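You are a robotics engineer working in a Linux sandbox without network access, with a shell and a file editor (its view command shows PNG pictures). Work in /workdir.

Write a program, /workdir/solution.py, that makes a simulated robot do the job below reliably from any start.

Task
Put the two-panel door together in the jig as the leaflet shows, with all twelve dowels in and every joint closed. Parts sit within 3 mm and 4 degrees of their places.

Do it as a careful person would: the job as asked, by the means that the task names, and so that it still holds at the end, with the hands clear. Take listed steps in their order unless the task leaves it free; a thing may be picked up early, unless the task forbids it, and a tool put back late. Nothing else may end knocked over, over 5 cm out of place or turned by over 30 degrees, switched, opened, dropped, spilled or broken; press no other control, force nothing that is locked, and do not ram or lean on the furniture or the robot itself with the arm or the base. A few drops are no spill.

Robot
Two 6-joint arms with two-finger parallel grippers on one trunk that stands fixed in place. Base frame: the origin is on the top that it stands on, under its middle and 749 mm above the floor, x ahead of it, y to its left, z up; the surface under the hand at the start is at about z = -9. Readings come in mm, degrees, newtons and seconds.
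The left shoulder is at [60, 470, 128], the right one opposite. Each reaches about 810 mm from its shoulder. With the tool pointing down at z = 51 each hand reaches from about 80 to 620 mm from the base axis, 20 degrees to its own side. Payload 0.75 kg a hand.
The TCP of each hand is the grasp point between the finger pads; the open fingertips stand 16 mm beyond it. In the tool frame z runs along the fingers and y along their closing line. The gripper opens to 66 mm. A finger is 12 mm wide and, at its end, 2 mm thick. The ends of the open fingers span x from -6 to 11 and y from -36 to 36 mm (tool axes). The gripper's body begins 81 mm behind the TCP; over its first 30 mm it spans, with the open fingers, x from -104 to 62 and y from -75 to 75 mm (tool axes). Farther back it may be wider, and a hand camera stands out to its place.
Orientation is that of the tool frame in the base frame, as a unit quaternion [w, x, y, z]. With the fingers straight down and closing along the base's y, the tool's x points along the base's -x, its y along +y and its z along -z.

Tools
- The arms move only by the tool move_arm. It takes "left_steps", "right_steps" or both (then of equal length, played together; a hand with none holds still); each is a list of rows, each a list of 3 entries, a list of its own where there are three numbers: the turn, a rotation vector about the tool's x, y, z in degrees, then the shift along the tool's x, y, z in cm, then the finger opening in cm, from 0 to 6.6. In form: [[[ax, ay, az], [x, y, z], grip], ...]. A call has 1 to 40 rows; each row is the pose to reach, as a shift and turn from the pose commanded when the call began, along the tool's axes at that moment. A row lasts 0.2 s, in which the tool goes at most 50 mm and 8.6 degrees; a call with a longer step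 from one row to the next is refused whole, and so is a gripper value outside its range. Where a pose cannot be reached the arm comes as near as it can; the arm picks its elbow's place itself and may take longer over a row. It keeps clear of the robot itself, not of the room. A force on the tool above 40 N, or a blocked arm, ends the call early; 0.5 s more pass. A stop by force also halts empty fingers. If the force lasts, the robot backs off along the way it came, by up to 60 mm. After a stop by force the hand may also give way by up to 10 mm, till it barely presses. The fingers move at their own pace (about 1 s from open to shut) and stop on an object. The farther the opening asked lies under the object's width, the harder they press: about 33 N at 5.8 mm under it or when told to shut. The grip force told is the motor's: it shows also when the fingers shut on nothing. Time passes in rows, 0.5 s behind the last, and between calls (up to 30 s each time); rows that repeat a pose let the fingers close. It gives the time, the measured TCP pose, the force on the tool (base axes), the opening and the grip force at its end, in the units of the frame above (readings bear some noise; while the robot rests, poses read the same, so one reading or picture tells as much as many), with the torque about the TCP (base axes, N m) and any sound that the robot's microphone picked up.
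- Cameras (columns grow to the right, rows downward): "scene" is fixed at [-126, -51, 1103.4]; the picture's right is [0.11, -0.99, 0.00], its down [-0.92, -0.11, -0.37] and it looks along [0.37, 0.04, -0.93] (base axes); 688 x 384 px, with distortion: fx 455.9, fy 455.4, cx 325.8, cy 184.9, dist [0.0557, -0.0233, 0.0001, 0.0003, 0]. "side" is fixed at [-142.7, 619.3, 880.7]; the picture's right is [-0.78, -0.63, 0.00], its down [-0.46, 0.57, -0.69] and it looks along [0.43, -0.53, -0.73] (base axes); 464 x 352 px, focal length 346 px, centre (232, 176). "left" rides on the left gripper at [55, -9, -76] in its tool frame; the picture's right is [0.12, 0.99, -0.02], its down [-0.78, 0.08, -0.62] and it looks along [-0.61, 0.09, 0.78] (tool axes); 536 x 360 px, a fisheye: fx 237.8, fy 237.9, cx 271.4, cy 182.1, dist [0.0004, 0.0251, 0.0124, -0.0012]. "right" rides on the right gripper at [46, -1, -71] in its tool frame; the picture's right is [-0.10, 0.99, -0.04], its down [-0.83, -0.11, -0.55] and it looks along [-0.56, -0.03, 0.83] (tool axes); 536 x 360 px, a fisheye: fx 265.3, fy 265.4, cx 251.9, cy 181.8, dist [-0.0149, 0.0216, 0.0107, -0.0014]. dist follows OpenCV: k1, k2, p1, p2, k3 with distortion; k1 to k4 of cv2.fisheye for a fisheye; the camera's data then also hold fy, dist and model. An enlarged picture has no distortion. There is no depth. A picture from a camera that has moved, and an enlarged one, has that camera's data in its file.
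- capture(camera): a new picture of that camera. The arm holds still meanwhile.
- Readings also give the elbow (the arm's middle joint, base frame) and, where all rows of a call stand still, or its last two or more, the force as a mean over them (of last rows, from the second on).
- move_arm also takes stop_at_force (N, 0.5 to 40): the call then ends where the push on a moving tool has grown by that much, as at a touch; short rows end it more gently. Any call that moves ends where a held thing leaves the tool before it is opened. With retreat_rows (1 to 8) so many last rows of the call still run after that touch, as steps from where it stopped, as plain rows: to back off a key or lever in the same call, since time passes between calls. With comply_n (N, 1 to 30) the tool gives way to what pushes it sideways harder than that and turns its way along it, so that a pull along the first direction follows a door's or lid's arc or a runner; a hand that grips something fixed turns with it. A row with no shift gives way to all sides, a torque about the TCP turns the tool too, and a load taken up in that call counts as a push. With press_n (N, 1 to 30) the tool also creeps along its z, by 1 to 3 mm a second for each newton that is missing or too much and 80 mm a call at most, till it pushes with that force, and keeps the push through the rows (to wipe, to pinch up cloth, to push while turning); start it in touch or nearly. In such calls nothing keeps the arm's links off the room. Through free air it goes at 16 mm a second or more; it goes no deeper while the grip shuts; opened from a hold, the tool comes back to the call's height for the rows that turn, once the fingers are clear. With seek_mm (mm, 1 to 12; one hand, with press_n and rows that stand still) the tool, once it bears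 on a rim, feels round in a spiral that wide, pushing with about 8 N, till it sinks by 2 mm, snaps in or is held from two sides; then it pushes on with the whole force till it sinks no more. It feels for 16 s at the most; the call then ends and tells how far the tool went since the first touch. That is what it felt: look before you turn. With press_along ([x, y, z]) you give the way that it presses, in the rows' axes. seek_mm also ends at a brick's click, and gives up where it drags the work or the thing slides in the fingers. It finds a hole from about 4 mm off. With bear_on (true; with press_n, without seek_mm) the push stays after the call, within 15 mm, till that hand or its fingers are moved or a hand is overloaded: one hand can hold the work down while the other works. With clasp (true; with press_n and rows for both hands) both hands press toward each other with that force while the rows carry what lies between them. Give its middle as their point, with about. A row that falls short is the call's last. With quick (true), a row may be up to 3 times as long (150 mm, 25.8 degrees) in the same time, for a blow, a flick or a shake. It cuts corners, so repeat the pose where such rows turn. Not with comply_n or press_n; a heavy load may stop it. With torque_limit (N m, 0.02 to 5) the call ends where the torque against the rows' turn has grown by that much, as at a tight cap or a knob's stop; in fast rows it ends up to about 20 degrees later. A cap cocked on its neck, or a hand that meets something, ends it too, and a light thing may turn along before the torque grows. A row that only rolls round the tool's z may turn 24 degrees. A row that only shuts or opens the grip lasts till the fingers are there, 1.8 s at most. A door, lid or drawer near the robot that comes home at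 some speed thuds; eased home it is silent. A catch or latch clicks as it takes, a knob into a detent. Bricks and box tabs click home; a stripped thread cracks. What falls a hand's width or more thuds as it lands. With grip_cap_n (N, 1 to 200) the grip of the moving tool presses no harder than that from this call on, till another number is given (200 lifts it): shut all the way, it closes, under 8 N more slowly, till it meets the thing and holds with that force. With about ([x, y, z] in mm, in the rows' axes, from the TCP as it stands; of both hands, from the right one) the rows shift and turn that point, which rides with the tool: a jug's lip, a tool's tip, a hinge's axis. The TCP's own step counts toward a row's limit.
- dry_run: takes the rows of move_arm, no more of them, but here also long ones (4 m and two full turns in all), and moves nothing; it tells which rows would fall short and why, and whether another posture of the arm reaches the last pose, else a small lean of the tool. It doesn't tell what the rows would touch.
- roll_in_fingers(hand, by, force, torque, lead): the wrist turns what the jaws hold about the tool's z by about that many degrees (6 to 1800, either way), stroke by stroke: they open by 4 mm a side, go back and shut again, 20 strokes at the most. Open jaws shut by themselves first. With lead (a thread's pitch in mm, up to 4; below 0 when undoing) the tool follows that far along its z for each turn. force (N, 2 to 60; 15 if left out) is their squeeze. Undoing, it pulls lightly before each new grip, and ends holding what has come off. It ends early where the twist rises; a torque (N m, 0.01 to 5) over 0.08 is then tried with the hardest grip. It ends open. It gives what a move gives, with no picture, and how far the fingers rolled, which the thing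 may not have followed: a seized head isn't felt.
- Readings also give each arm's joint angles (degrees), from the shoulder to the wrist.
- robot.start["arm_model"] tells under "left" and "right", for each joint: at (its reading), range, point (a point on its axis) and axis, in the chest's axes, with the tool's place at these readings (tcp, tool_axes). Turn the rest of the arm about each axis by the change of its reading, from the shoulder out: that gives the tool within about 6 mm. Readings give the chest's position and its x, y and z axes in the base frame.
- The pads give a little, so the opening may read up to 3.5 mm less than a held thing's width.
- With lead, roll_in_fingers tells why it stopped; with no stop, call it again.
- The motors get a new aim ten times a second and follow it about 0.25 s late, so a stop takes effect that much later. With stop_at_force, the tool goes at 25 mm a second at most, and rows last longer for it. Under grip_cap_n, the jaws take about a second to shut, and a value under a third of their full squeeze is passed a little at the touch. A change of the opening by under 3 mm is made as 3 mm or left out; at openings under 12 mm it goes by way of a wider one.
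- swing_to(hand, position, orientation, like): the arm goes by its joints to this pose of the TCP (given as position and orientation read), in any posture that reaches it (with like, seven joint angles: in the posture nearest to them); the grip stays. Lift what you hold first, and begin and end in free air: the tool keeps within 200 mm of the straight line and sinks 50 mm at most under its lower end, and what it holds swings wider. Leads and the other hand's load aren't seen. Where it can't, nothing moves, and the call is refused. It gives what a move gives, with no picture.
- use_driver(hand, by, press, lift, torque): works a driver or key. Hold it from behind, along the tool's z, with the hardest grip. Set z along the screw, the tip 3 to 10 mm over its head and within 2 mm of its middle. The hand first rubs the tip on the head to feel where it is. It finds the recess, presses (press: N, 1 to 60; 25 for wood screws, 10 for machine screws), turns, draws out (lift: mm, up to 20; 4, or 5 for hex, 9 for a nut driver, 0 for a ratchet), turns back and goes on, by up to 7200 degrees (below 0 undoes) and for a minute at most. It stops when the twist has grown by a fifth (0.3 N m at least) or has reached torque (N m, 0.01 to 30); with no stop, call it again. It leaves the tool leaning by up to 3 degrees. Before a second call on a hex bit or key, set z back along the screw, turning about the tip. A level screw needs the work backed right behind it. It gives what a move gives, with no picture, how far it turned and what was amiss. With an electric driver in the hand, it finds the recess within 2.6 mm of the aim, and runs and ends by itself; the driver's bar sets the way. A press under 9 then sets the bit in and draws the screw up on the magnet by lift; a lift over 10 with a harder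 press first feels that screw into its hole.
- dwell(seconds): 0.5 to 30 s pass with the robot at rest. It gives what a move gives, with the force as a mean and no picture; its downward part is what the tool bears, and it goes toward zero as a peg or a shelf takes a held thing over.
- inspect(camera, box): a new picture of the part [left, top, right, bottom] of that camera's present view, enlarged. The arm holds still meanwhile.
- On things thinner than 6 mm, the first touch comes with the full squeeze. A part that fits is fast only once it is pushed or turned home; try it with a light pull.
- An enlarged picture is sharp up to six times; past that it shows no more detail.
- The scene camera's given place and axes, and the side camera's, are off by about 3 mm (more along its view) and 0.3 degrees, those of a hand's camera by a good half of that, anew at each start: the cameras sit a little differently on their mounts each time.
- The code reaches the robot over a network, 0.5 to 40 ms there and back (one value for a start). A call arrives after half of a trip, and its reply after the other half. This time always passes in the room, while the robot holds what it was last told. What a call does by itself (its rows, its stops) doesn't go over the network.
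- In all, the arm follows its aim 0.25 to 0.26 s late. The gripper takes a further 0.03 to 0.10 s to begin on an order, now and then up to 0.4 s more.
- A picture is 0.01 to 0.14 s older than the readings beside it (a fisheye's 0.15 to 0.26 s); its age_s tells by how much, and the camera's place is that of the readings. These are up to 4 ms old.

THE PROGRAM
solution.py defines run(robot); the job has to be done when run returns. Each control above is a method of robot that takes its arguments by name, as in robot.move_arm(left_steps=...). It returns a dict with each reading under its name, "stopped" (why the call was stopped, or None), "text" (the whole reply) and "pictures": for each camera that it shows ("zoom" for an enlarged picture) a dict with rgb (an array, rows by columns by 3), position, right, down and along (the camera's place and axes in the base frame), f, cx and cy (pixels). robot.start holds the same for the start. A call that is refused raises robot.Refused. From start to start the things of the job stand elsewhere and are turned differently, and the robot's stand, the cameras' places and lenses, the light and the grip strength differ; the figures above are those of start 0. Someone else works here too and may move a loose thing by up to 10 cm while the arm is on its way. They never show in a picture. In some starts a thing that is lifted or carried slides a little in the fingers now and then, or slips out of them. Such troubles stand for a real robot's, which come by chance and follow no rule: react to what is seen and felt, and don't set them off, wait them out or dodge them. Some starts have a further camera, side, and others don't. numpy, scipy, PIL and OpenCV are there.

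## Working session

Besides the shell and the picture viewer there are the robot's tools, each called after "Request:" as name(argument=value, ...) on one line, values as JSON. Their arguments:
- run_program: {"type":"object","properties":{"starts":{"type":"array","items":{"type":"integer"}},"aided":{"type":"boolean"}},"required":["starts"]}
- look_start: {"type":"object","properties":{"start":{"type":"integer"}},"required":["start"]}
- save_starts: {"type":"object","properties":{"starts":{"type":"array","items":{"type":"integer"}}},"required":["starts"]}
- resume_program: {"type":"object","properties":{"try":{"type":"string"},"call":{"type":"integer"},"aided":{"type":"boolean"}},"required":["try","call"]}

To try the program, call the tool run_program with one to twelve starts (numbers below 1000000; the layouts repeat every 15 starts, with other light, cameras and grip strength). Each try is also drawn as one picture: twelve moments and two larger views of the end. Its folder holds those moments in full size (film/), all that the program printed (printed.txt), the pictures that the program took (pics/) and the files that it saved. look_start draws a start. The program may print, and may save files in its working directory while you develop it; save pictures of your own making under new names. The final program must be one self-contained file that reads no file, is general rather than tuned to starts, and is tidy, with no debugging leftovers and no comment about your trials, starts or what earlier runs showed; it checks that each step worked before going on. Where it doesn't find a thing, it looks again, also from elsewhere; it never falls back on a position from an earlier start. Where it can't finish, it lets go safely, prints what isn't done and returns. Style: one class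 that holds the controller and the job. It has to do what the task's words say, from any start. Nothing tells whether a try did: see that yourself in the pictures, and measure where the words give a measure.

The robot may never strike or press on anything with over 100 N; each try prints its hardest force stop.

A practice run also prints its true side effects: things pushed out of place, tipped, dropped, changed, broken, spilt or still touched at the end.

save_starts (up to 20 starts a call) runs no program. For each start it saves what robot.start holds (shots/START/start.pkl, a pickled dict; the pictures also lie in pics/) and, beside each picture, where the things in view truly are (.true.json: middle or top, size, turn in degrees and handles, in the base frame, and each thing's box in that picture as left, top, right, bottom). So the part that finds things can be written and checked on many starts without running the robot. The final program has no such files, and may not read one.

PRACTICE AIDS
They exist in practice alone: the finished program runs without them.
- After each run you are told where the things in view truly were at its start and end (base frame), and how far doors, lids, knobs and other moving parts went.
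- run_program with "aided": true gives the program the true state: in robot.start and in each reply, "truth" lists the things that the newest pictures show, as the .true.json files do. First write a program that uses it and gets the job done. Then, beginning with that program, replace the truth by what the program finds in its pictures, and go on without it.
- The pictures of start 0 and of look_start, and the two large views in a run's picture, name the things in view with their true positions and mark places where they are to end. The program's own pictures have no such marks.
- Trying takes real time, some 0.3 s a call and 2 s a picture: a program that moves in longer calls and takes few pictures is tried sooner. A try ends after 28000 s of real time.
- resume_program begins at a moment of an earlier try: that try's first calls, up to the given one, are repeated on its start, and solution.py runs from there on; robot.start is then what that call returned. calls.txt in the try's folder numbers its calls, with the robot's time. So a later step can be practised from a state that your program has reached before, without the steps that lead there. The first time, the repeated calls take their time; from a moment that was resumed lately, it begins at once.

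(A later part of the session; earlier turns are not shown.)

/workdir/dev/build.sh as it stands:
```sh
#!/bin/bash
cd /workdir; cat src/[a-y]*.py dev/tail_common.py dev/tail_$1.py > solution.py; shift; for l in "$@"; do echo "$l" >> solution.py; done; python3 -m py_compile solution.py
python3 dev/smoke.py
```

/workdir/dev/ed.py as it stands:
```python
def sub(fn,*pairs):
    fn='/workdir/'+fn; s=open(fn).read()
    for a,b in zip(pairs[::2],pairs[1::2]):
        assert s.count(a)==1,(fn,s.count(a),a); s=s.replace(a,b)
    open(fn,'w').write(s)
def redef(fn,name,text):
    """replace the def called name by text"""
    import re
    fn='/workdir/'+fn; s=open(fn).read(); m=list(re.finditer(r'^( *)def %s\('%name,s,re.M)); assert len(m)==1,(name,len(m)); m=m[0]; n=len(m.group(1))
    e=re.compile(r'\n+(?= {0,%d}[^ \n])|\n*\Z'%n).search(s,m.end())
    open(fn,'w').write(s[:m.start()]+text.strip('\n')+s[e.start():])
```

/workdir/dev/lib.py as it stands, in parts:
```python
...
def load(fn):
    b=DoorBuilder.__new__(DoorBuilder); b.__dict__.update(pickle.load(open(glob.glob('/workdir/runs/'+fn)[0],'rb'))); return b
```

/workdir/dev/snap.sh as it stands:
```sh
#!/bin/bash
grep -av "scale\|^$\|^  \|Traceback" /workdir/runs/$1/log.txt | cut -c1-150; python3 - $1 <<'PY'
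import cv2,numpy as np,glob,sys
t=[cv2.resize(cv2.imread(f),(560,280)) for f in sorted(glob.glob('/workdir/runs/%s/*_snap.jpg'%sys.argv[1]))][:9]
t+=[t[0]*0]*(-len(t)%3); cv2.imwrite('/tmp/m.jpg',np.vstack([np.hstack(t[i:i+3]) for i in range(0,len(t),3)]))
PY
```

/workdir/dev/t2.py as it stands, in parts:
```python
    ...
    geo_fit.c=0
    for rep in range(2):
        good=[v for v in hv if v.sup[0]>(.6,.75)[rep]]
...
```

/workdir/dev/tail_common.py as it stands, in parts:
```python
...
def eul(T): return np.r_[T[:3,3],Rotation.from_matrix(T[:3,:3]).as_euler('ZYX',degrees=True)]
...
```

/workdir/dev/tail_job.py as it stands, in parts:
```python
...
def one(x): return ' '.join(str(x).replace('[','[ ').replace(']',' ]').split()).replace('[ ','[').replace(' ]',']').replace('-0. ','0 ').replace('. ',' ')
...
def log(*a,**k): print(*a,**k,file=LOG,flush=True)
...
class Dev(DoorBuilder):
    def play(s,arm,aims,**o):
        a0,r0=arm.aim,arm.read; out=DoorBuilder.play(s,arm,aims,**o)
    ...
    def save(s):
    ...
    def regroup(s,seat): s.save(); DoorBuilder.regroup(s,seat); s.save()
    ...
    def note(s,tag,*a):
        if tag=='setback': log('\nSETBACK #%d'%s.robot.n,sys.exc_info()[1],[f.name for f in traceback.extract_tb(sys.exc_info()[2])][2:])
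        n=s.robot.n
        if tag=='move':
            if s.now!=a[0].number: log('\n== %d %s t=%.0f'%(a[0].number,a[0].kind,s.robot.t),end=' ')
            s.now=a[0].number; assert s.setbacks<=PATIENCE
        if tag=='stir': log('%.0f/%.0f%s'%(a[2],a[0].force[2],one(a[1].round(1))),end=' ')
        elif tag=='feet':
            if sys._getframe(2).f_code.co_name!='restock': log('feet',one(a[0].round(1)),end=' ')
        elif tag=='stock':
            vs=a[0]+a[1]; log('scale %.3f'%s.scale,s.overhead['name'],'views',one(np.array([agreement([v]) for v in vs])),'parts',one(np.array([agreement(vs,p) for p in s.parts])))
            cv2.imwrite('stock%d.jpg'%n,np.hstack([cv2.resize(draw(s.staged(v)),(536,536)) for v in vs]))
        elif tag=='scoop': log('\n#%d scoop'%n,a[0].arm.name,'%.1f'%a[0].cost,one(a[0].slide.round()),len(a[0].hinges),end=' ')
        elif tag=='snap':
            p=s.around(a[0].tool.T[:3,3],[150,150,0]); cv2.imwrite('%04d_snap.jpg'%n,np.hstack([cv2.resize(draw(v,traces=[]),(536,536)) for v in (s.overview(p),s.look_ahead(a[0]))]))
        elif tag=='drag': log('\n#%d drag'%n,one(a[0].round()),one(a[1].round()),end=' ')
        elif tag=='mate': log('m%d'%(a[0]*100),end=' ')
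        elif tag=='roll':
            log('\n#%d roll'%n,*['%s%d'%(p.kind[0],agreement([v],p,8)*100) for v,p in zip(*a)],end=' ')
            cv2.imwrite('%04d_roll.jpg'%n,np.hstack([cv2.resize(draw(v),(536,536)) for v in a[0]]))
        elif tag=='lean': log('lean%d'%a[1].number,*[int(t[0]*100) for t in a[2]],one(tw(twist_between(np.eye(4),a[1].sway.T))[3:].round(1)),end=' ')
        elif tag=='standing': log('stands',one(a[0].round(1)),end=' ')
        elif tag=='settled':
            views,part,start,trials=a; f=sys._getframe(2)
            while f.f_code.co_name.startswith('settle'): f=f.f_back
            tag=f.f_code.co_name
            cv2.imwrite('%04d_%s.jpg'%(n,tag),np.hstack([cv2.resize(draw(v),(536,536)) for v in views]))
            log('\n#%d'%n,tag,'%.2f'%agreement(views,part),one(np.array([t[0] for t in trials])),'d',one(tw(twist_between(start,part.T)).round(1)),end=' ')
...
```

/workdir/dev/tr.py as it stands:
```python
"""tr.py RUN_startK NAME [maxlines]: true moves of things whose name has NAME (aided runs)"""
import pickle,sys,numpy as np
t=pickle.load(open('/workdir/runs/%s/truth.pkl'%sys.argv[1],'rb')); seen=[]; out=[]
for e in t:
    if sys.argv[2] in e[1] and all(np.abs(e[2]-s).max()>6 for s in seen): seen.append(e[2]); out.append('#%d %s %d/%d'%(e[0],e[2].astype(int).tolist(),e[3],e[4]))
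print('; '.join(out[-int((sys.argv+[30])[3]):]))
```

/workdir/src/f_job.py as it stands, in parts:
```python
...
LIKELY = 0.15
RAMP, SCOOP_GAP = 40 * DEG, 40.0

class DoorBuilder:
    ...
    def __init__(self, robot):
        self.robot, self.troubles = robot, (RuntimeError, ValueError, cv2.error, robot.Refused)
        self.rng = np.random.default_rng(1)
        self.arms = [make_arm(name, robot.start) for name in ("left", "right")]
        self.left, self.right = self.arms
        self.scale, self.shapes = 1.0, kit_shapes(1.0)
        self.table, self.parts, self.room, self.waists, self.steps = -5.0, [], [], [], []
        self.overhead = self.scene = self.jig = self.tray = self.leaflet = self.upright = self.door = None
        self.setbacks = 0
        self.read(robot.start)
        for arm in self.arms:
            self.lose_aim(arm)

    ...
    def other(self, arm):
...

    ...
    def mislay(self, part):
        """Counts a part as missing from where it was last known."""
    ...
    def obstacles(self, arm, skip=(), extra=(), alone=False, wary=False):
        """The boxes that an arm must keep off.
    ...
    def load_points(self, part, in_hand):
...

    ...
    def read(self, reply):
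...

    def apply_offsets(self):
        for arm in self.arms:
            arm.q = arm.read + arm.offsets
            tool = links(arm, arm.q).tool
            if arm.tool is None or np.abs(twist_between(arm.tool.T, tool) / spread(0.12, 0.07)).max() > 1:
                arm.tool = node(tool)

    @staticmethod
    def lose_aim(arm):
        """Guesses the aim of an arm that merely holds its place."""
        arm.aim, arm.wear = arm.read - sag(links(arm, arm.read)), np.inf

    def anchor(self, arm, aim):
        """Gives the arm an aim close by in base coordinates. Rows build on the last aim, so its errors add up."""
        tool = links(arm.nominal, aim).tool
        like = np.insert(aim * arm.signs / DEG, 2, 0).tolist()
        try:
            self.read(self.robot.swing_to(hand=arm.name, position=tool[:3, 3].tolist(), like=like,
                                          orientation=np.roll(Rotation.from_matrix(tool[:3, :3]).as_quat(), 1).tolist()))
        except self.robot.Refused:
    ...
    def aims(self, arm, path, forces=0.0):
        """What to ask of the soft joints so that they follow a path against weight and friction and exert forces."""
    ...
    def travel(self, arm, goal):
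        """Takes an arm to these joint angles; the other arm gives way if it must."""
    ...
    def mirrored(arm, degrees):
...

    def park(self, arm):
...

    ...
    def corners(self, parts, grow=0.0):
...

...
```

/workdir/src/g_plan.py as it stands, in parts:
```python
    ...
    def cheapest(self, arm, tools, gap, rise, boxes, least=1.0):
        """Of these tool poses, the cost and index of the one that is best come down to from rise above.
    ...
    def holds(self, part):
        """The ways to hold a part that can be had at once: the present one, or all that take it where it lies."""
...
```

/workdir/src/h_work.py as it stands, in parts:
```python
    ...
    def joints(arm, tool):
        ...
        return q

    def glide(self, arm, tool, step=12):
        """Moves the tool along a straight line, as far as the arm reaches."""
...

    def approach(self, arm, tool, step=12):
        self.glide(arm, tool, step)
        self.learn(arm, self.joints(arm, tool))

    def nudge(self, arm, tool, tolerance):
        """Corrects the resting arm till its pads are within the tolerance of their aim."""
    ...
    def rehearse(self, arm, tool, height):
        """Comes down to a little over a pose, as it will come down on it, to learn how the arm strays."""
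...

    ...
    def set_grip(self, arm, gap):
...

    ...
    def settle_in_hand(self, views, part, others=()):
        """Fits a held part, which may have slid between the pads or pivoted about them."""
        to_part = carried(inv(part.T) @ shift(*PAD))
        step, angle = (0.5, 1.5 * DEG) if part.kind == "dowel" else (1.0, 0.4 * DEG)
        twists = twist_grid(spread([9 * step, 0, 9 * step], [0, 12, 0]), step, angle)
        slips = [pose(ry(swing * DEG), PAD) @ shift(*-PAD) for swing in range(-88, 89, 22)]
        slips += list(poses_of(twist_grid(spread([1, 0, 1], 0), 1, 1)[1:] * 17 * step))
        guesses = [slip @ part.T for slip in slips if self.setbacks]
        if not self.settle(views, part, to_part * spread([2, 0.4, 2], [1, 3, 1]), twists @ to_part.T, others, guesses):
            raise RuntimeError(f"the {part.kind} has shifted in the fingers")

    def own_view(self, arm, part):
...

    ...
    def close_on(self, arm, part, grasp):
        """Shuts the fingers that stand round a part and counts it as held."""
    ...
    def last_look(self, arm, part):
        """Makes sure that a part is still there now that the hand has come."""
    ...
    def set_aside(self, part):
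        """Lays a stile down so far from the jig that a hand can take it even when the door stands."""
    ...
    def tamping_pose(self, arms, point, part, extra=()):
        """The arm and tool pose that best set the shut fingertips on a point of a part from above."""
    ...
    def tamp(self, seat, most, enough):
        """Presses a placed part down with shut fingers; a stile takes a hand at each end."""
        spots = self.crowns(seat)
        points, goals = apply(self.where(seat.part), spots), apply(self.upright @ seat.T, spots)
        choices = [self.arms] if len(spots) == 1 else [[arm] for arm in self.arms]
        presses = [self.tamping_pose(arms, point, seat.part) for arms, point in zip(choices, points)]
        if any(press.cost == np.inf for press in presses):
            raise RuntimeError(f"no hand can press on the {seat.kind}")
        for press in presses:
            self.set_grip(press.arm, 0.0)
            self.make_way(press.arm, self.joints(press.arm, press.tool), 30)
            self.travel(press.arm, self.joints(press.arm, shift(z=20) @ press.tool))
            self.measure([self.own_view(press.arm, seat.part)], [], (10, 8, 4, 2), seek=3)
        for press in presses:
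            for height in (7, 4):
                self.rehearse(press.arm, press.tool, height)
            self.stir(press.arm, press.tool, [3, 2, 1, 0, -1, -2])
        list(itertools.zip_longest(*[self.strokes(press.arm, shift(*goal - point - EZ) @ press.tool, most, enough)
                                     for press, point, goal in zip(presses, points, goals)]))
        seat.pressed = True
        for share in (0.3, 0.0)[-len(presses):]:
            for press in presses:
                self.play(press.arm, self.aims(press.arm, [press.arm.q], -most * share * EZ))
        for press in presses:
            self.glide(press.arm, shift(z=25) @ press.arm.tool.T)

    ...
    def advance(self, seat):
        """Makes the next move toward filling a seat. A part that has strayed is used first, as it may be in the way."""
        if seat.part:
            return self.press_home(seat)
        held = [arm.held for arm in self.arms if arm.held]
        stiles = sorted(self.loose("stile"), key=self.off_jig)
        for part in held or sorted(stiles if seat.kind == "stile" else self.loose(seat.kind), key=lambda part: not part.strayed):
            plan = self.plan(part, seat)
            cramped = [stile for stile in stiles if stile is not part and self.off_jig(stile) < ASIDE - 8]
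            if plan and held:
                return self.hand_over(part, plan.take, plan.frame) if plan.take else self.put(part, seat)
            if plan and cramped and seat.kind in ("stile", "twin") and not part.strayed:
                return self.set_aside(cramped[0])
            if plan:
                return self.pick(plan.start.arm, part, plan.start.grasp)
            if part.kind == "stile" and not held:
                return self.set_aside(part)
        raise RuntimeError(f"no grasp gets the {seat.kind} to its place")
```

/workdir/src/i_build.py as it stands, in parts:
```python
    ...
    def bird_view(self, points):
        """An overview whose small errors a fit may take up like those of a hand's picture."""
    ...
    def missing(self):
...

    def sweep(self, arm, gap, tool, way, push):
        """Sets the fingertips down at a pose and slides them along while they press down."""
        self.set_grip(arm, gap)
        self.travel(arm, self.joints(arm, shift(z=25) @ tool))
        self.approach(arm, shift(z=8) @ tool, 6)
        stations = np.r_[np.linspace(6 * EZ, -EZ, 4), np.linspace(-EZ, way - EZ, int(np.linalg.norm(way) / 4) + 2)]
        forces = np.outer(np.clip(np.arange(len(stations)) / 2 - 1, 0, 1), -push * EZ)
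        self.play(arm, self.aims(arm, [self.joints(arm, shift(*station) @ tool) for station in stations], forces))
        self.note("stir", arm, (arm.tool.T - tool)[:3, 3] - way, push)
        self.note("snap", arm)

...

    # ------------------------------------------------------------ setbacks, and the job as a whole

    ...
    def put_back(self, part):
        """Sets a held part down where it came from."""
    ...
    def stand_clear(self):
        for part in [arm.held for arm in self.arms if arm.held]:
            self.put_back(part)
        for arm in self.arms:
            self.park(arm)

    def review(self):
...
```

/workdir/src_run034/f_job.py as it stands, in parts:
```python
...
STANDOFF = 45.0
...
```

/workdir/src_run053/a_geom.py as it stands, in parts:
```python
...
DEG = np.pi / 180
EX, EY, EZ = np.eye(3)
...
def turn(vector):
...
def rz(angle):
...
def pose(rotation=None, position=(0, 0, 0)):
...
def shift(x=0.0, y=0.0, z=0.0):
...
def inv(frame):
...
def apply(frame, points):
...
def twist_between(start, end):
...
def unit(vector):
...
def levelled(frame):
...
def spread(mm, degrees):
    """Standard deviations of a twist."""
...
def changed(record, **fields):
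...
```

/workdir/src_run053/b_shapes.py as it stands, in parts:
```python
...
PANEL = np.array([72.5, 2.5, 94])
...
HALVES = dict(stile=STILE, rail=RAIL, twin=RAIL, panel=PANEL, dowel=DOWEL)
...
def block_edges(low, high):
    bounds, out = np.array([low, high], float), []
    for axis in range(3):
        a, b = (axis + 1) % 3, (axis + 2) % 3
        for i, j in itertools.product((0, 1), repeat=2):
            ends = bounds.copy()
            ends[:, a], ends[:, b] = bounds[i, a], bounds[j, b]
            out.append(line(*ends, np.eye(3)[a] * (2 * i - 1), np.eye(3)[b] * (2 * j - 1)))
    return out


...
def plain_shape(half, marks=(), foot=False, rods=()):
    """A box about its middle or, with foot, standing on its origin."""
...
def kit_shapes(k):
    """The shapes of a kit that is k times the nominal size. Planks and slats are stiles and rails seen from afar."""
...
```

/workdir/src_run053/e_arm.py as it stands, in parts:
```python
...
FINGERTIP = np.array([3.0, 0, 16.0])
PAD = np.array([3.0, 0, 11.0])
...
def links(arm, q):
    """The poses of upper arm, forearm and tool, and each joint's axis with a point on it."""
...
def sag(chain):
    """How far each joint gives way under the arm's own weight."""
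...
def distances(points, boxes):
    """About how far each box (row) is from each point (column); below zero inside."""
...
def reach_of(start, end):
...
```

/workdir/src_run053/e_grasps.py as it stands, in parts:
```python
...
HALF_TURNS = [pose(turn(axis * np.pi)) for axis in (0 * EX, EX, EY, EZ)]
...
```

```bash
cd /workdir
python3 - <<'EOF'
import sys; sys.path.insert(0,'dev')
from ed import *
s=open('src/i_build.py').read()
a=s.index('    def sweep('); z=s.index('    # ------------------------------------------------------------ setbacks')
new='''    def hover(self, arm, gap, tool, part):
        """Brings a hand over a pose. Gives the shift of the part that its last look shows."""
        before = part.T
        self.set_grip(arm, gap)
        self.travel(arm, self.joints(arm, shift(z=30) @ tool))
        self.last_look(arm, part)
        return shift(*(part.T - before)[:2, 3])

    def sweep(self, arm, tools, push):
        """Sets the fingertips down at the first pose and takes them through the others while they press down."""
        self.approach(arm, shift(z=8) @ tools[0], 6)
        path = [self.joints(arm, shift(z=-1) @ tool) for tool in [shift(z=7) @ tools[0], *tools]]
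        rows = [q for ends in zip(path, path[1:]) for q in np.linspace(*ends, min(int(reach_of(*ends) / 4), 13) + 2)[1:]]
        forces = np.outer(np.clip(np.arange(len(rows) + 3) / 2 - 1, 0, 1), -push * EZ)
        stopped = self.play(arm, self.aims(arm, rows + rows[-1:] * 3, forces))
        self.note("stir", arm, (arm.tool.T - tools[-1])[:3, 3], push)
        self.note("snap", arm)
        if stopped:
            raise RuntimeError(f"the {arm.name} arm was stopped: {stopped}")

    def scooping(self, part, grasp, dip):
        """How to slide a finger, as a ramp, under an edge of a lying panel and to tip it up about the far edge.

        Where the edge lies on the table, the finger starts steep, so that its tip gets under the chamfer.
        """
        tool, reach = part.T @ grasp.T, abs(PANEL @ grasp.T[:3, 2]) * self.scale
        inward, pad = tool[:3, 2], apply(tool, PAD)
        near, far = (pad + inward * ((part.T[:3, 3] - pad) @ inward + side * reach) for side in (-1, 1))
        way, dip = unit(inward * [1, 1, 0]), min(dip, near[2] - self.table)
        tip, flat = FINGERTIP + EZ - np.sign(tool[2, 1]) * SCOOP_GAP / 2 * EY, dip < 8
        slopes = np.array([72, 72, 38, 38, 28] if flat else [40] * 5) * DEG + np.arcsin(inward[2])
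        tilts = [turn(np.cross(EZ, way) * slope) for slope in slopes]
        tools = [pose(tilt @ tool[:3, :3], near + ahead * way - dip * EZ) @ shift(*-tip)
                 for tilt, ahead in zip(tilts, (-8, 1, 5, dip + 12))]
        return Rec(grasp=grasp, tools=tools, end=pose(tilts[-1], far) @ shift(*-far) @ tool, flat=flat,
                   hinge=far - 8 * inward + 2 * EZ, cost=grasp.cost - (dip + grasp.rise + near[2]) / 15)

    def scoop_for(self, part):
        """The best way to scoop up a lying panel, or None. The other hand pins a far edge that lies on the table."""
        grasps = [changed(grasp, T=twin @ grasp.T) for grasp in self.grasps(self.left, "panel") for twin in HALF_TURNS
                  if np.abs(grasp.T[:3, 2]).max() > 0.99 and grasp.rise < 70]
        boxes, options = self.obstacles(self.left, skip=[part], alone=True), []
        for arm, grasp, dip in itertools.product(self.arms, grasps, (30, 20, 13)):
            move = self.scooping(part, grasp, dip)
            stages = [shift(z=max(self.table + 25 - tool[2, 3], 3)) @ tool for tool in move.tools[::3]] + [move.end]
            effort = max(self.cheapest(arm, [stage], SCOOP_GAP, 30, boxes, -2)[0] for stage in stages)
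            options += [changed(move, arm=arm, cost=move.cost + effort)] * bool(effort < np.inf)
        for move in sorted(options, key=lambda option: option.cost)[:12]:
            zone = [(plain_shape((95, 95, 300)), pose(levelled(part.T)[:3, :3], move.tools[0][:3, 3]))]
            pin = self.tamping_pose([self.other(move.arm)], move.hinge, part, zone)
            move.pins = [pin] * bool(pin.cost < np.inf and move.hinge[2] < self.table + 12)
            if move.pins or not move.flat:
                return move
        return None

    def scoop(self, part, move):
        arm, nudged = move.arm, self.hover(move.arm, SCOOP_GAP, move.tools[0], part)
        for pin in move.pins:
            self.sweep(pin.arm, [self.hover(pin.arm, 0.0, pin.tool, part) @ nudged @ pin.tool], 10)
        self.sweep(arm, [nudged @ tool for tool in move.tools], 1.5 * move.flat)
        self.glide(arm, nudged @ move.end, 5)
        self.note("snap", arm)
        for pin in move.pins:
            self.glide(pin.arm, shift(*unit(pin.tool[:3, 3] - move.tools[0][:3, 3]) * 20 + 30 * EZ) @ pin.tool)
        self.mislay(part)
        part.T = nudged @ move.end @ inv(move.grasp.T)
        self.park(self.other(arm))
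        self.close_on(arm, part, move.grasp)
        part.missing = False
        self.glide(arm, shift(z=STANDOFF) @ arm.tool.T, 8)
        self.settle_in_hand([self.own_view(arm, part), self.bird_view(self.corners([part], 40))], part)

    def drag(self, part):
        """Sets shut fingertips on a fallen part and draws it toward the open table that both hands reach."""
        half, boxes = np.diag(HALVES[part.kind] * self.scale), self.obstacles(self.left, skip=[part], alone=True)
        top = max(np.r_[half, -half], key=lambda face: part.T[2, :3] @ unit(face))
        spots = [apply(part.T, top + 0.85 * end) for end in np.r_[[0 * EZ], half, -half] if not end @ top]

        def cramp(way):
            along, across, _ = apply(inv(self.jig.T), part.T[:3, 3] + way)
            crowded = distances(self.load_points(part, part.T) + way, boxes)[1:].min(axis=0) < 10
            return np.hypot(along / 2, abs(across) - 180) + 300 * crowded.mean() + self.rng.uniform(0, 20)

        ways = sorted((rz(k * np.pi / 8) @ EX * length for k in range(16) for length in (30, 60)), key=cramp)
        for way, spot in itertools.product(ways[:4], spots):
            press = self.tamping_pose(self.arms, spot, part)
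            if press.cost + self.cheapest(press.arm, [shift(*way) @ press.tool], 0, 25, boxes)[0] < np.inf:
                self.note("drag", spot, way)
                tool = self.hover(press.arm, 0.0, press.tool, part) @ press.tool
                self.mislay(part)
                self.sweep(press.arm, [tool, shift(*way / 2) @ tool, shift(*way) @ tool], 4)
                part.T = shift(*way) @ part.T
                return self.glide(press.arm, shift(z=STANDOFF) @ press.arm.tool.T)
        raise RuntimeError(f"no hand can get at the {part.kind}")

    def work_free(self, part):
        """Deals with a loose part that no grasp gets to its seat from where it lies."""
        move = part.kind == "panel" and self.scoop_for(part)
        self.note("scoop", move)
        if move:
            self.scoop(part, move)
        elif part.kind == "stile" and (self.holds(part) and self.setbacks < 2 or not part.strayed):
            self.set_aside(part)
        else:
            self.drag(part)

'''
open('src/i_build.py','w').write(s[:a]+new+s[z:])
sub('src/f_job.py','RAMP, SCOOP_GAP = 40 * DEG, 40.0','SCOOP_GAP = 40.0')
sub('src/h_work.py','''            if part.kind == "stile" and not held:
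                return self.set_aside(part)''','''            if (part.kind == "stile" or part.strayed) and not held:
                return self.work_free(part)''',
'''    def approach(self, arm, tool, step=12):
''','''    def approach(self, arm, tool, step=12):
        """Glides the last bit of the way to a pose and learns how the arm strays there."""
        if np.linalg.norm((tool - arm.tool.T)[:3, 3]) > 2 * STANDOFF:
            raise RuntimeError(f"the {arm.name} hand had to give way")
''',
'''        for press in presses:
            for height in (7, 4):
                self.rehearse(press.arm, press.tool, height)
''','''        for press in presses:
            self.approach(press.arm, shift(z=14) @ press.tool)
            for height in (7, 4):
                self.rehearse(press.arm, press.tool, height)
''',
'guesses = [slip @ part.T for slip in slips if self.setbacks]','guesses = [slip @ part.T for slip in slips if self.setbacks or part.strayed]')
sub('dev/tail_job.py',"log('\\n#%d scoop'%n,a[0].arm.name,'%.1f'%a[0].cost,one(a[0].slide.round()),len(a[0].hinges),end=' ')","a[0] and log('\\n#%d scoop'%n,a[0].arm.name,'%.1f'%a[0].cost,one(a[0].tools[0][:3,3].round()),a[0].flat,len(a[0].pins),end=' ')")
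EOF
grep -n "self.approach(" src/*.py | cut -c1-150
cat > /tmp/t.py <<'EOF'
import sys,re,time,glob; sys.path.insert(0,'dev')
from lib import *
for ck in ('055_start163/ck_139','056_start163/ck_185','056_start163/ck_210','056_start163/ck_235','054_start161/ck_89','054_start162/ck_100','054_start163/ck_98','054_start166/ck_125'):
    b=load(ck+'.pkl'); b.shapes=kit_shapes(b.scale); t=time.time()
    part=[p for p in b.parts if p.strayed][0]; m=b.scoop_for(part); print(ck,eul(part.T).round(),m and (m.arm.name,m.flat,len(m.pins),m.tools[0][:3,3].round(),round(m.cost,1)),'%.1f'%(time.time()-t))
EOF
python3 /tmp/t.py
```

```text
src/h_work.py:210:        self.approach(arm, self.where(part) @ grasp.T @ shift(*up * (grasp.rise - 20)))
src/h_work.py:273:        self.approach(taker, self.where(part) @ take.T @ shift(z=14 - take.back))
src/h_work.py:354:        self.approach(arm, shift(z=7) @ rim, 4)
src/h_work.py:433:            self.approach(press.arm, shift(z=14) @ press.tool)
src/i_build.py:148:        self.approach(arm, shift(z=8) @ tools[0], 6)
src/i_build.py:270:        self.approach(arm, shift(z=28) @ goal, 5)
055_start163/ck_139 [114. 134.   1.  -8.  -0.  90.] ('left', np.True_, 1, array([152., 217.,  20.]), np.float64(-0.3)) 0.4
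056_start163/ck_185 [ 70. 185.   1.  -8.   0.  90.] None 0.3
056_start163/ck_210 [105. 149.   1. 172.  -0.  90.] None 0.3
056_start163/ck_235 [108. 114.   1. 171.   0.  90.] ('left', np.True_, 1, array([148., 196.,  20.]), np.float64(-0.8)) 0.4
054_start161/ck_89 [ 305. -176.   28.  162.   -0.   90.] ('left', False, 0, array([316., -73.,  34.]), np.float64(-6.5)) 0.4
054_start162/ck_100 [ 543. -285.    6.  175.   -7.   93.] None 0.2
054_start163/ck_98 [ 286. -148.   30.  173.   -0.   90.] ('left', False, 0, array([301., -48.,  37.]), np.float64(-6.9)) 0.4
054_start166/ck_125 [ 430. -282.   24. -177.  -21.   90.] ('right', False, 0, array([ 358., -283.,   55.]), np.float64(-8.0)) 0.3
```

```bash
cd /workdir; python3 - <<'EOF'
import sys; sys.path.insert(0,'dev')
from ed import *
sub('src/h_work.py','''        if np.linalg.norm((tool - arm.tool.T)[:3, 3]) > 2 * STANDOFF:
            raise RuntimeError(f"the {arm.name} hand had to give way")''','''        if (np.abs(twist_between(arm.tool.T, tool)) > spread(2 * STANDOFF, 22)).any():
            raise RuntimeError(f"the {arm.name} hand is too far from its aim")''')
EOF
cat > /tmp/x.py <<'EOF'
def FIX(b):
    part=[p for p in b.parts if p.strayed][0]; seat=b.steps[10]; b.setbacks=1
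    for k in range(6):
        try:
            if b.missing(): b.regroup(seat)
            elif part.holder: b.put_back(part); return
            else: b.work_free(part); b.save()
        except RuntimeError as e: b.note('setback'); b.regroup(seat)
AFTER=lambda b:1/0
EOF
dev/build.sh job "RESUME=('056_start163',235)" UNTIL=0 "$(cat /tmp/x.py)"
```

```text
smoke ok inspect
```

Request:
resume_program(try="056_start163", call=235, aided=true)

```text
start 163: the program ran to its end; ended at 826 s after 147 calls; force stops 6, the hardest at 52 N; side effects: none; picture: runs/059_start163/film.png
truly, at the start (base frame, mm): door stile middle [396.0, -54.0, 8.0], turned -89.0 degrees; door stile middle [225.0, 3.0, 8.0], turned -91.0 degrees; single-grooved rail middle [338.0, 351.0, 13.0], turned -98.0 degrees; twin-grooved rail middle [317.0, 272.0, 13.0], turned -97.0 degrees; single-grooved rail middle [348.0, 423.0, 13.0], turned -107.0 degrees; door panel middle [345.0, -354.0, 98.0], turned -94.0 degrees; door panel middle [408.0, -359.0, 98.0], turned -94.0 degrees; fluted dowel middle [216.0, -271.0, 21.0], turned -94.0 degrees; fluted dowel middle [213.0, -300.0, 21.0], turned -94.0 degrees; fluted dowel middle [211.0, -330.0, 21.0], turned -94.0 degrees; fluted dowel middle [209.0, -359.0, 21.0], turned -94.0 degrees; fluted dowel middle [207.0, -389.0, 21.0], turned -94.0 degrees; fluted dowel middle [205.0, -418.0, 21.0], turned -94.0 degrees; fluted dowel middle [249.0, -273.0, 21.0], turned -94.0 degrees; fluted dowel middle [247.0, -303.0, 21.0], turned -94.0 degrees; fluted dowel middle [245.0, -332.0, 21.0], turned -94.0 degrees
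truly, at the end (base frame, mm): door stile middle [392.0, -54.0, 8.0], turned -90.0 degrees; door stile middle [225.0, 3.0, 8.0], turned -91.0 degrees; single-grooved rail middle [338.0, 351.0, 13.0], turned -98.0 degrees; twin-grooved rail middle [317.0, 272.0, 13.0], turned -97.0 degrees; single-grooved rail middle [348.0, 423.0, 13.0], turned -107.0 degrees; door panel middle [345.0, -354.0, 98.0], turned -94.0 degrees; door panel middle [115.0, 114.0, 2.0], turned -8.0 degrees; fluted dowel middle [216.0, -271.0, 21.0], turned -94.0 degrees; fluted dowel middle [213.0, -300.0, 21.0], turned -94.0 degrees; fluted dowel middle [211.0, -330.0, 21.0], turned -94.0 degrees; fluted dowel middle [209.0, -359.0, 21.0], turned -94.0 degrees; fluted dowel middle [207.0, -389.0, 21.0], turned -94.0 degrees; fluted dowel middle [205.0, -418.0, 21.0], turned -94.0 degrees; fluted dowel middle [249.0, -273.0, 21.0], turned -94.0 degrees; fluted dowel middle [247.0, -303.0, 21.0], turned -94.0 degrees; fluted dowel middle [245.0, -332.0, 21.0], turned -94.0 degrees
   #247 stopped in row 14 (left hand): the force on the tool passed its limit at 49 N (the readings are from after the stop); the commanded pose is now the measured one
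   #271 stopped in row 14 (left hand): the force on the tool passed its limit at 48 N (the readings are from after the stop); the commanded pose is now the measured one
   #295 stopped in row 14 (left hand): the force on the tool passed its limit at 51 N (the readings are from after the stop); the commanded pose is now the measured one
   #319 stopped in row 14 (left hand): the force on the tool passed its limit at 50 N (the readings are from after the stop); the commanded pose is now the measured one
   #343 stopped in row 14 (left hand): the force on the tool passed its limit at 52 N (the readings are from after the stop); the commanded pose is now the measured one
   #367 stopped in row 13 (left hand): the force on the tool passed its limit at 52 N (the readings are from after the stop); the commanded pose is now the measured one
2646, in <lambda>
    AFTER=lambda b:1/0
                   ~^~
ZeroDivisionError: division by zero

done 0 real 159 cpu 15
```

```bash
cd /workdir; dev/snap.sh 059_start163; python3 dev/tr.py 059_start163 panel 14
```

```text
#235 scoop left -0.8 [148 196 20.] True 1 
#238 last_look 0.98 [0.92 0.92 0.92] d [-0.9 -0.8 -0.1 0.2 -0.1 0.1] 
#241 last_look 0.95 [0.94] d [0.4 0.2 0.7 -0.2 0.1 -0.] 10/12[-0.7 1.4 -0.1] 2/1[3.5 10.9 -2.] 
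SETBACK #249 the left arm was stopped: stopped in row 14 (left hand): the force on the tool passed its limit at 49 N (the readings are from after the 
ck249 
#259 roll s88 s50 r87 t79 r85 p93 p93 ck259 
#259 scoop left -0.8 [149 197 20.] True 1 A[1 -1 0.] 
#262 last_look 0.98 [0.92 0.92 0.92] d [-0.5 -0.3 -0.6 0.2 -0.1 0.] 
#265 last_look 0.95 [0.94] d [0.7 0.3 0.8 -0.3 0.1 -0.2] 10/1[0 0.7 3.8] 2/3[3.7 9.5 -2.5] 
SETBACK #273 the left arm was stopped: stopped in row 14 (left hand): the force on the tool passed its limit at 48 N (the readings are from after the 
ck273 
#283 roll s87 s49 r85 t81 r86 p95 p93 ck283 
#283 scoop left -0.7 [148 197 20.] True 1 A[1 -1 0.] 
#286 last_look 0.98 [0.92 0.93 0.93] d [-0.7 -0.3 -0.9 0.3 0 0.2] 
#289 last_look 0.94 [0.94] d [0.5 -0.1 0.9 -0.3 0 -0.3] 10/1[0 3.1 8.9] 2/2[2 11.1 -1.9] 
SETBACK #297 the left arm was stopped: stopped in row 14 (left hand): the force on the tool passed its limit at 51 N (the readings are from after the 
ck297 
#307 roll s87 s49 r88 t81 r84 p90 p93 ck307 
#307 scoop left -0.6 [149 197 20.] True 1 A[0 0 -0.] 
#310 last_look 0.98 [0.92 0.92 0.92] d [-0.5 0.1 -0.9 0.3 -0.1 0.2] 
#313 last_look 0.94 [0.94] d [0.5 -0.1 0.9 -0.3 0 -0.3] 10/0[-0.6 6.3 14.8] 2/1[3.3 10.3 -2.] 
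SETBACK #321 the left arm was stopped: stopped in row 14 (left hand): the force on the tool passed its limit at 50 N (the readings are from after the 
ck321 
#331 roll s87 s49 r89 t79 r86 p90 p93 ck331 
#331 scoop left -0.5 [149 197 20.] True 1 A[0 0 0.] 
#334 last_look 0.98 [0.92 0.92 0.92] d [-0.4 0.2 -0.9 0.3 0 0.3] 
#337 last_look 0.94 [0.95] d [0.2 -0.4 0.7 -0.3 0 -0.] 10/2[-0.1 7.3 18.9] 2/0[3.1 10.2 -2.6] 
SETBACK #345 the left arm was stopped: stopped in row 14 (left hand): the force on the tool passed its limit at 52 N (the readings are from after the 
ck345 
#355 roll s87 s50 r87 t84 r85 p90 p93 ck355 
#355 scoop left -0.4 [149 197 20.] True 1 A[0 0 0.] 
#358 last_look 0.98 [0.92 0.92 0.91] d [-0.2 0.4 -0.7 0.3 -0.1 0.] 
#361 last_look 0.95 [0.95] d [0.2 -0.3 0.7 -0.3 0.1 0.1] 10/2[0.2 10.2 25.6] 2/1[1.9 9.1 -2.8] 
SETBACK #369 the left arm was stopped: stopped in row 13 (left hand): the force on the tool passed its limit at 52 N (the readings are from after the 
ck369 
ZeroDivisionError: division by zero
ck379 
#236 [345, -354, 98] -94/2; #236 [115, 114, 2] -8/90
```

```bash
cd /workdir; python3 - <<'EOF'
import sys; sys.path.insert(0,'dev')
from ed import *
sub('src/i_build.py','''        slopes = np.array([72, 72, 38, 38, 28] if flat else [40] * 5) * DEG + np.arcsin(inward[2])
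        tilts = [turn(np.cross(EZ, way) * slope) for slope in slopes]
        tools = [pose(tilt @ tool[:3, :3], near + ahead * way - dip * EZ) @ shift(*-tip)
                 for tilt, ahead in zip(tilts, (-8, 1, 5, dip + 12))]
''','''        stages = [(72, -8, 0), (72, 0, 0), (34, 0, 16), (28, 18, 20)] if flat else [(40, -8, 0), (40, dip + 12, 0)]
        tilts = [turn(np.cross(EZ, way) * (slope * DEG + np.arcsin(inward[2]))) for slope, _, _ in stages]
        tools = [pose(tilt @ tool[:3, :3], near + ahead * way + (rise - dip) * EZ) @ shift(*-tip)
                 for tilt, (_, ahead, rise) in zip(tilts, stages)]
''','for tool in move.tools[::3]]','for tool in move.tools]','max(self.table + 25 - tool[2, 3], 3)','max(self.table + 30 - tool[2, 3], 3)')
s=open('/tmp/x.py').read()
s=s.replace('range(6)','range(3)').replace('AFTER=lambda b:1/0','''def AFTER(b):
    b.stand_clear(); p=b.tamping_pose([b.right],np.array([130,-200,b.table]),b.jig); b.set_grip(b.right,0); b.travel(b.right,b.joints(b.right,shift(z=30)@p.tool)); b.sweep(b.right,[p.tool],15)
    b.travel(b.left,b.mirrored(b.left,(8,-40,60,0,100,0)))
    up=b.left.tool.T[2,:3]
    r=b.robot.move_arm(left_steps=[[[0,0,0],(up*3*k).tolist(),6.6] for k in range(1,20)]); log(r['text'][:400],r['stopped'],r['right_ft_force'])
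    log(b.robot.dwell(seconds=1)['right_ft_force']); 1/0''')
open('/tmp/x.py','w').write(s)
EOF
python3 /tmp/t.py; dev/build.sh job "RESUME=('056_start163',235)" UNTIL=0 "$(cat /tmp/x.py)"
```

```text
055_start163/ck_139 [114. 134.   1.  -8.  -0.  90.] ('left', np.True_, 1, array([152., 217.,  20.]), np.float64(-0.8)) 1.0
056_start163/ck_185 [ 70. 185.   1.  -8.   0.  90.] None 0.6
056_start163/ck_210 [105. 149.   1. 172.  -0.  90.] None 0.7
056_start163/ck_235 [108. 114.   1. 171.   0.  90.] ('left', np.True_, 1, array([148., 196.,  20.]), np.float64(-1.5)) 1.2
054_start161/ck_89 [ 305. -176.   28.  162.   -0.   90.] ('left', False, 0, array([316., -73.,  34.]), np.float64(-6.5)) 0.5
054_start162/ck_100 [ 543. -285.    6.  175.   -7.   93.] None 0.2
054_start163/ck_98 [ 286. -148.   30.  173.   -0.   90.] ('left', False, 0, array([301., -48.,  37.]), np.float64(-6.9)) 0.5
054_start166/ck_125 [ 430. -282.   24. -177.  -21.   90.] ('right', False, 0, array([ 358., -283.,   55.]), np.float64(-8.0)) 0.4
smoke ok inspect
```

Request:
resume_program(try="056_start163", call=235, aided=true)

```text
start 163: the program ran to its end; ended at 1122 s after 193 calls; force stops 0; side effects: none; picture: runs/060_start163/film.png
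truly, at the start (base frame, mm): door stile middle [396.0, -54.0, 8.0], turned -89.0 degrees; door stile middle [225.0, 3.0, 8.0], turned -91.0 degrees; single-grooved rail middle [338.0, 351.0, 13.0], turned -98.0 degrees; twin-grooved rail middle [317.0, 272.0, 13.0], turned -97.0 degrees; single-grooved rail middle [348.0, 423.0, 13.0], turned -107.0 degrees; door panel middle [345.0, -354.0, 98.0], turned -94.0 degrees; door panel middle [408.0, -359.0, 98.0], turned -94.0 degrees; fluted dowel middle [216.0, -271.0, 21.0], turned -94.0 degrees; fluted dowel middle [213.0, -300.0, 21.0], turned -94.0 degrees; fluted dowel middle [211.0, -330.0, 21.0], turned -94.0 degrees; fluted dowel middle [209.0, -359.0, 21.0], turned -94.0 degrees; fluted dowel middle [207.0, -389.0, 21.0], turned -94.0 degrees; fluted dowel middle [205.0, -418.0, 21.0], turned -94.0 degrees; fluted dowel middle [249.0, -273.0, 21.0], turned -94.0 degrees; fluted dowel middle [247.0, -303.0, 21.0], turned -94.0 degrees; fluted dowel middle [245.0, -332.0, 21.0], turned -94.0 degrees
truly, at the end (base frame, mm): door stile middle [392.0, -54.0, 8.0], turned -90.0 degrees; door stile middle [225.0, 3.0, 8.0], turned -91.0 degrees; single-grooved rail middle [338.0, 351.0, 13.0], turned -98.0 degrees; twin-grooved rail middle [317.0, 272.0, 13.0], turned -97.0 degrees; single-grooved rail middle [348.0, 423.0, 13.0], turned -107.0 degrees; door panel middle [345.0, -354.0, 98.0], turned -94.0 degrees; door panel middle [115.0, 114.0, 2.0], turned -9.0 degrees; fluted dowel middle [216.0, -271.0, 21.0], turned -94.0 degrees; fluted dowel middle [213.0, -300.0, 21.0], turned -94.0 degrees; fluted dowel middle [211.0, -330.0, 21.0], turned -94.0 degrees; fluted dowel middle [209.0, -359.0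, 21.0], turned -94.0 degrees; fluted dowel middle [207.0, -389.0, 21.0], turned -94.0 degrees; fluted dowel middle [205.0, -418.0, 21.0], turned -94.0 degrees; fluted dowel middle [249.0, -273.0, 21.0], turned -94.0 degrees; fluted dowel middle [247.0, -303.0, 21.0], turned -94.0 degrees; fluted dowel middle [245.0, -332.0, 21.0], turned -94.0 degrees
   #424 left hand out of reach, approached as far as the arm can: row 2 (row 2: the arm is stretched; short by 6.0 mm and 0.0 degrees)
); 1/0
                                                     ~^~
ZeroDivisionError: division by zero

done 0 real 401 cpu 73
```

```bash
cd /workdir; dev/snap.sh 060_start163; python3 dev/tr.py 060_start163 panel 14
```

```text
#235 scoop left -1.3 [148 196 20.] True 1 
#238 last_look 0.98 [0.93 0.93 0.93] d [-1.1 -0.9 -0.2 0.2 0 0.1] 
#242 last_look 0.97 [0.98] d [0.4 0.2 0.5 -0.3 0 0.6] 10/12[-1.2 0.8 -0.1] 2/2[0.2 -0.7 -1.7] 
SETBACK #260 the panel is not in the fingers ['scoop', 'close_on']
ck260 
#269 roll s89 s49 r82 t88 r86 p89 
#277 roll s88 s48 r81 t87 r88 p93 
#285 pale 3 None 0.78 [389 -54 3 -89 0 90.] 
#285 seek 0.94 [0.92 0.92 0.92] d [0.4 0.1 3.3 0 179.7 0.3] 
#290 pale 6 None 0.61 [387 -54 6 91 -1 93.] 
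#290 seek 0.90 [0.91 0.91 0.91] d [0.1 0 0.1 0 -180 -1.8] grooves [-0.17 0.2] 
FOUND stile [386 -54 6 -90 0 90.] None 
#293 pale 1 None 0.93 [109 117 -1 -8 0 90.] A[-1 0 -10.] 
#300 pale 3 None 0.77 [109 114 -1 -8 0 90.] 
#300 seek 0.95 [0.93 0.93 0.93] d [-0.6 0.8 2.3 -0.1 -0.8 -0.2] A[0 0 0.] 
#307 pale 6 None 0.56 [109 116 0 -8 0 90.] 
#307 seek 0.88 [0.88 0.88 0.88] d [-0.5 0.8 0.2 0 -0.1 0.5] 
FOUND panel [108 115 1 -9 0 90.] None ck307 
#307 scoop left -1.2 [148 197 20.] True 1 
#310 last_look 0.98 [0.92 0.92 0.92] d [0.5 -0.1 0.5 0.1 0 -0.3] 
#313 last_look 0.93 [0.95] d [-0.2 -0.1 -0.9 0.2 0.1 0.2] 10/16[-1 1.6 0.4] 2/3[-1.1 0 -1.6] 
SETBACK #328 the panel is not in the fingers ['scoop', 'close_on']
ck328 
#337 roll s89 s89 r84 t88 r86 p89 
#344 roll s90 s87 r82 t86 r88 p93 
#345 pale 1 None 0.93 [109 115 0 171 -1 90.] 
#352 pale 3 None 0.75 [108 113 0 171 0 90.] 
#352 seek 0.90 [0.9 0.9 0.9] d [0.6 1.3 -1.5 -0.2 0.7 -0.8] 
#357 pale 6 None 0.75 [108 114 0 171 0 90.] 
#357 seek 0.91 [0.91 0.91 0.9] d [0 0 0.2 0 -0.1 0.] 
FOUND panel [108 114 1 171 0 90.] None ck357 
#357 scoop left -1.2 [148 196 20.] True 1 
#360 last_look 0.98 [0.92 0.92 0.92] d [-0.7 -0.4 0.3 0.3 -0.1 0.2] 
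#363 last_look 0.93 [0.94] d [0.4 0 0.5 -0.2 0.1 -0.4] 10/12[-0.6 1.2 0.7] 2/2[-0.1 0.4 -1.7] 
SETBACK #381 the panel is not in the fingers ['scoop', 'close_on']
ck381 
#390 roll s88 s87 r84 t89 r87 p93 
#397 roll s91 s88 r81 t88 r87 p89 
#398 pale 1 None 0.93 [110 117 -1 -8 0 90.] 
#406 pale 3 None 0.43 [109 117 -1 -8 0 90.] 
#406 seek 0.90 [0.91 0.91 0.91] d [-1.6 2.4 3 -0.1 -0.6 0.4] 
#411 pale 6 None 0.42 [109 116 0 -8 -1 90.] 
#411 seek 0.90 [0.9 0.9 0.9] d [-0.1 -0.2 0 0.1 0 -0.1] 
FOUND panel [108 114 2 -8 0 90.] None ck411 15/24[0.4 1.6 0.9] t: 1120.5
left_position: [189.9, 455.0, 636.7]
left_orientation: [0.512, 0.045, 0.857, -0.037]
left_ft_force: [-0.7, -1.3, -4.3]
left_torque: [-0.03, -0.04, 0.01]
left_finger_gap: 65.3
left_gripper_force: 0.0
left_joint angles: [9.0, -18.4, 0.0, 17.0, -1.8, 119.7, 1.0]
left_elbow: [22.1, 476.0, 432.0]
left hand out of reach, approached as far as the arm can: row 2 (row 2: the arm is stretched; sho None [0.1, 1.6, -4.2]
[0.2, 1.7, -2.4]
ZeroDivisionError: division by zero
ck425 
#236 [345, -354, 98] -94/2; #236 [115, 114, 2] -8/90
```

```bash
cd /workdir
python3 - <<'EOF'
import sys; sys.path.insert(0,'dev')
from ed import *
redef('src/i_build.py','scooping','''    def scooping(self, part, grasp, dip):
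        """How to slide a finger, as a ramp, under an edge of a lying panel and to tip it up about the far edge.

        Where the edge lies on the table, the finger starts steep, so that its tip gets under the chamfer.
        """
        tool, reach = part.T @ grasp.T, abs(PANEL @ grasp.T[:3, 2]) * self.scale
        inward, pad = tool[:3, 2], apply(tool, PAD)
        near, far = (pad + inward * ((part.T[:3, 3] - pad) @ inward + side * reach) for side in (-1, 1))
        way, dip = unit(inward * [1, 1, 0]), min(dip, near[2] - self.table)
        tip, flat = FINGERTIP + EZ - np.sign(tool[2, 1]) * SCOOP_GAP / 2 * EY, bool(dip < 8)

        def tilt(slope):
            return turn(np.cross(EZ, way) * (slope * DEG + np.arcsin(inward[2])))

        stages = [(72, -9)] + [(max(slope, 34), -2) for slope in range(72, 15, -6)] if flat else [(40, -8), (40, dip + 12)]
        tools = [pose(tilt(slope) @ tool[:3, :3], near + ahead * way - dip * EZ) @ shift(*-tip) for slope, ahead in stages]
        return Rec(grasp=grasp, tools=tools, end=pose(tilt(40 - 14 * flat), far) @ shift(*-far) @ tool, flat=flat, tip=tip,
                   way=way, hinge=far - 8 * inward + 2 * EZ, cost=grasp.cost - (dip + grasp.rise + near[2]) / 15)''')
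sub('src/i_build.py','''        self.sweep(arm, [nudged @ tool for tool in move.tools], 1.5 * move.flat)
''','''        self.sweep(arm, nudged @ move.tools[:2], move.flat)
        for tool in (nudged @ move.tools)[2:]:
            gained = move.way * ((apply(arm.tool.T, move.tip) - apply(tool, move.tip)) @ move.way)
            self.play(arm, self.aims(arm, [self.joints(arm, shift(*gained) @ tool)] * 2, 10 * move.way - 2 * EZ))
            self.note("stir", arm, np.r_[gained @ move.way, arm.force @ move.way], 0)
''','for tool in move.tools] + [move.end]','for tool in move.tools[:2] + move.tools[-1:]]',
'''-2)[0] for stage in stages)''','''-2)[0] for stage in stages + [move.end])''')
sub('src/f_job.py','''        for arm in self.arms:
            self.lose_aim(arm)
''','''        self.lose_aims()
''','''    @staticmethod
    def lose_aim(arm):
        """Guesses the aim of an arm that merely holds its place."""
        arm.aim, arm.wear = arm.read - sag(links(arm, arm.read)), np.inf
''','''    def lose_aims(self):
        """Guesses the aims of arms that merely hold their places, as both do at the start and after any stop."""
        for arm in self.arms:
            arm.aim, arm.wear = arm.read - sag(links(arm, arm.read)), np.inf
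''','self.lose_aim(arm)','self.lose_aims()')
s=open('/tmp/x.py').read(); s=s[:s.index('def AFTER')]+'AFTER=lambda b:1/0\n'; open('/tmp/x.py','w').write(s.replace('range(3)','range(2)'))
EOF
grep -n "lose_aim\b" src/*.py dev/*.py; python3 /tmp/t.py; dev/build.sh job "RESUME=('056_start163',235)" UNTIL=0 "$(cat /tmp/x.py)"
```

```text
055_start163/ck_139 [114. 134.   1.  -8.  -0.  90.] ('left', True, 1, array([153., 218.,  20.]), np.float64(0.9)) 0.5
056_start163/ck_185 [ 70. 185.   1.  -8.   0.  90.] None 0.4
056_start163/ck_210 [105. 149.   1. 172.  -0.  90.] None 0.4
056_start163/ck_235 [108. 114.   1. 171.   0.  90.] ('left', True, 1, array([148., 197.,  20.]), np.float64(0.4)) 0.5
054_start161/ck_89 [ 305. -176.   28.  162.   -0.   90.] ('left', False, 0, array([316., -73.,  34.]), np.float64(-6.5)) 0.4
054_start162/ck_100 [ 543. -285.    6.  175.   -7.   93.] None 0.2
054_start163/ck_98 [ 286. -148.   30.  173.   -0.   90.] ('left', False, 0, array([301., -48.,  37.]), np.float64(-6.9)) 0.4
054_start166/ck_125 [ 430. -282.   24. -177.  -21.   90.] ('right', False, 0, array([ 358., -283.,   55.]), np.float64(-8.0)) 0.3
smoke ok inspect
```

Request:
resume_program(try="056_start163", call=235, aided=true)

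```text
start 163: the program ran to its end; ended at 946 s after 143 calls; force stops 0; side effects: none; picture: runs/061_start163/film.png
truly, at the start (base frame, mm): door stile middle [396.0, -54.0, 8.0], turned -89.0 degrees; door stile middle [225.0, 3.0, 8.0], turned -91.0 degrees; single-grooved rail middle [338.0, 351.0, 13.0], turned -98.0 degrees; twin-grooved rail middle [317.0, 272.0, 13.0], turned -97.0 degrees; single-grooved rail middle [348.0, 423.0, 13.0], turned -107.0 degrees; door panel middle [345.0, -354.0, 98.0], turned -94.0 degrees; door panel middle [408.0, -359.0, 98.0], turned -94.0 degrees; fluted dowel middle [216.0, -271.0, 21.0], turned -94.0 degrees; fluted dowel middle [213.0, -300.0, 21.0], turned -94.0 degrees; fluted dowel middle [211.0, -330.0, 21.0], turned -94.0 degrees; fluted dowel middle [209.0, -359.0, 21.0], turned -94.0 degrees; fluted dowel middle [207.0, -389.0, 21.0], turned -94.0 degrees; fluted dowel middle [205.0, -418.0, 21.0], turned -94.0 degrees; fluted dowel middle [249.0, -273.0, 21.0], turned -94.0 degrees; fluted dowel middle [247.0, -303.0, 21.0], turned -94.0 degrees; fluted dowel middle [245.0, -332.0, 21.0], turned -94.0 degrees
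truly, at the end (base frame, mm): door stile middle [392.0, -54.0, 8.0], turned -90.0 degrees; door stile middle [225.0, 3.0, 8.0], turned -91.0 degrees; single-grooved rail middle [338.0, 351.0, 13.0], turned -98.0 degrees; twin-grooved rail middle [317.0, 272.0, 13.0], turned -97.0 degrees; single-grooved rail middle [348.0, 423.0, 13.0], turned -107.0 degrees; door panel middle [345.0, -354.0, 98.0], turned -94.0 degrees; door panel middle [116.0, 113.0, 2.0], turned -9.0 degrees
2651, in <lambda>
    AFTER=lambda b:1/0
                   ~^~
ZeroDivisionError: division by zero

done 0 real 240 cpu 44
```

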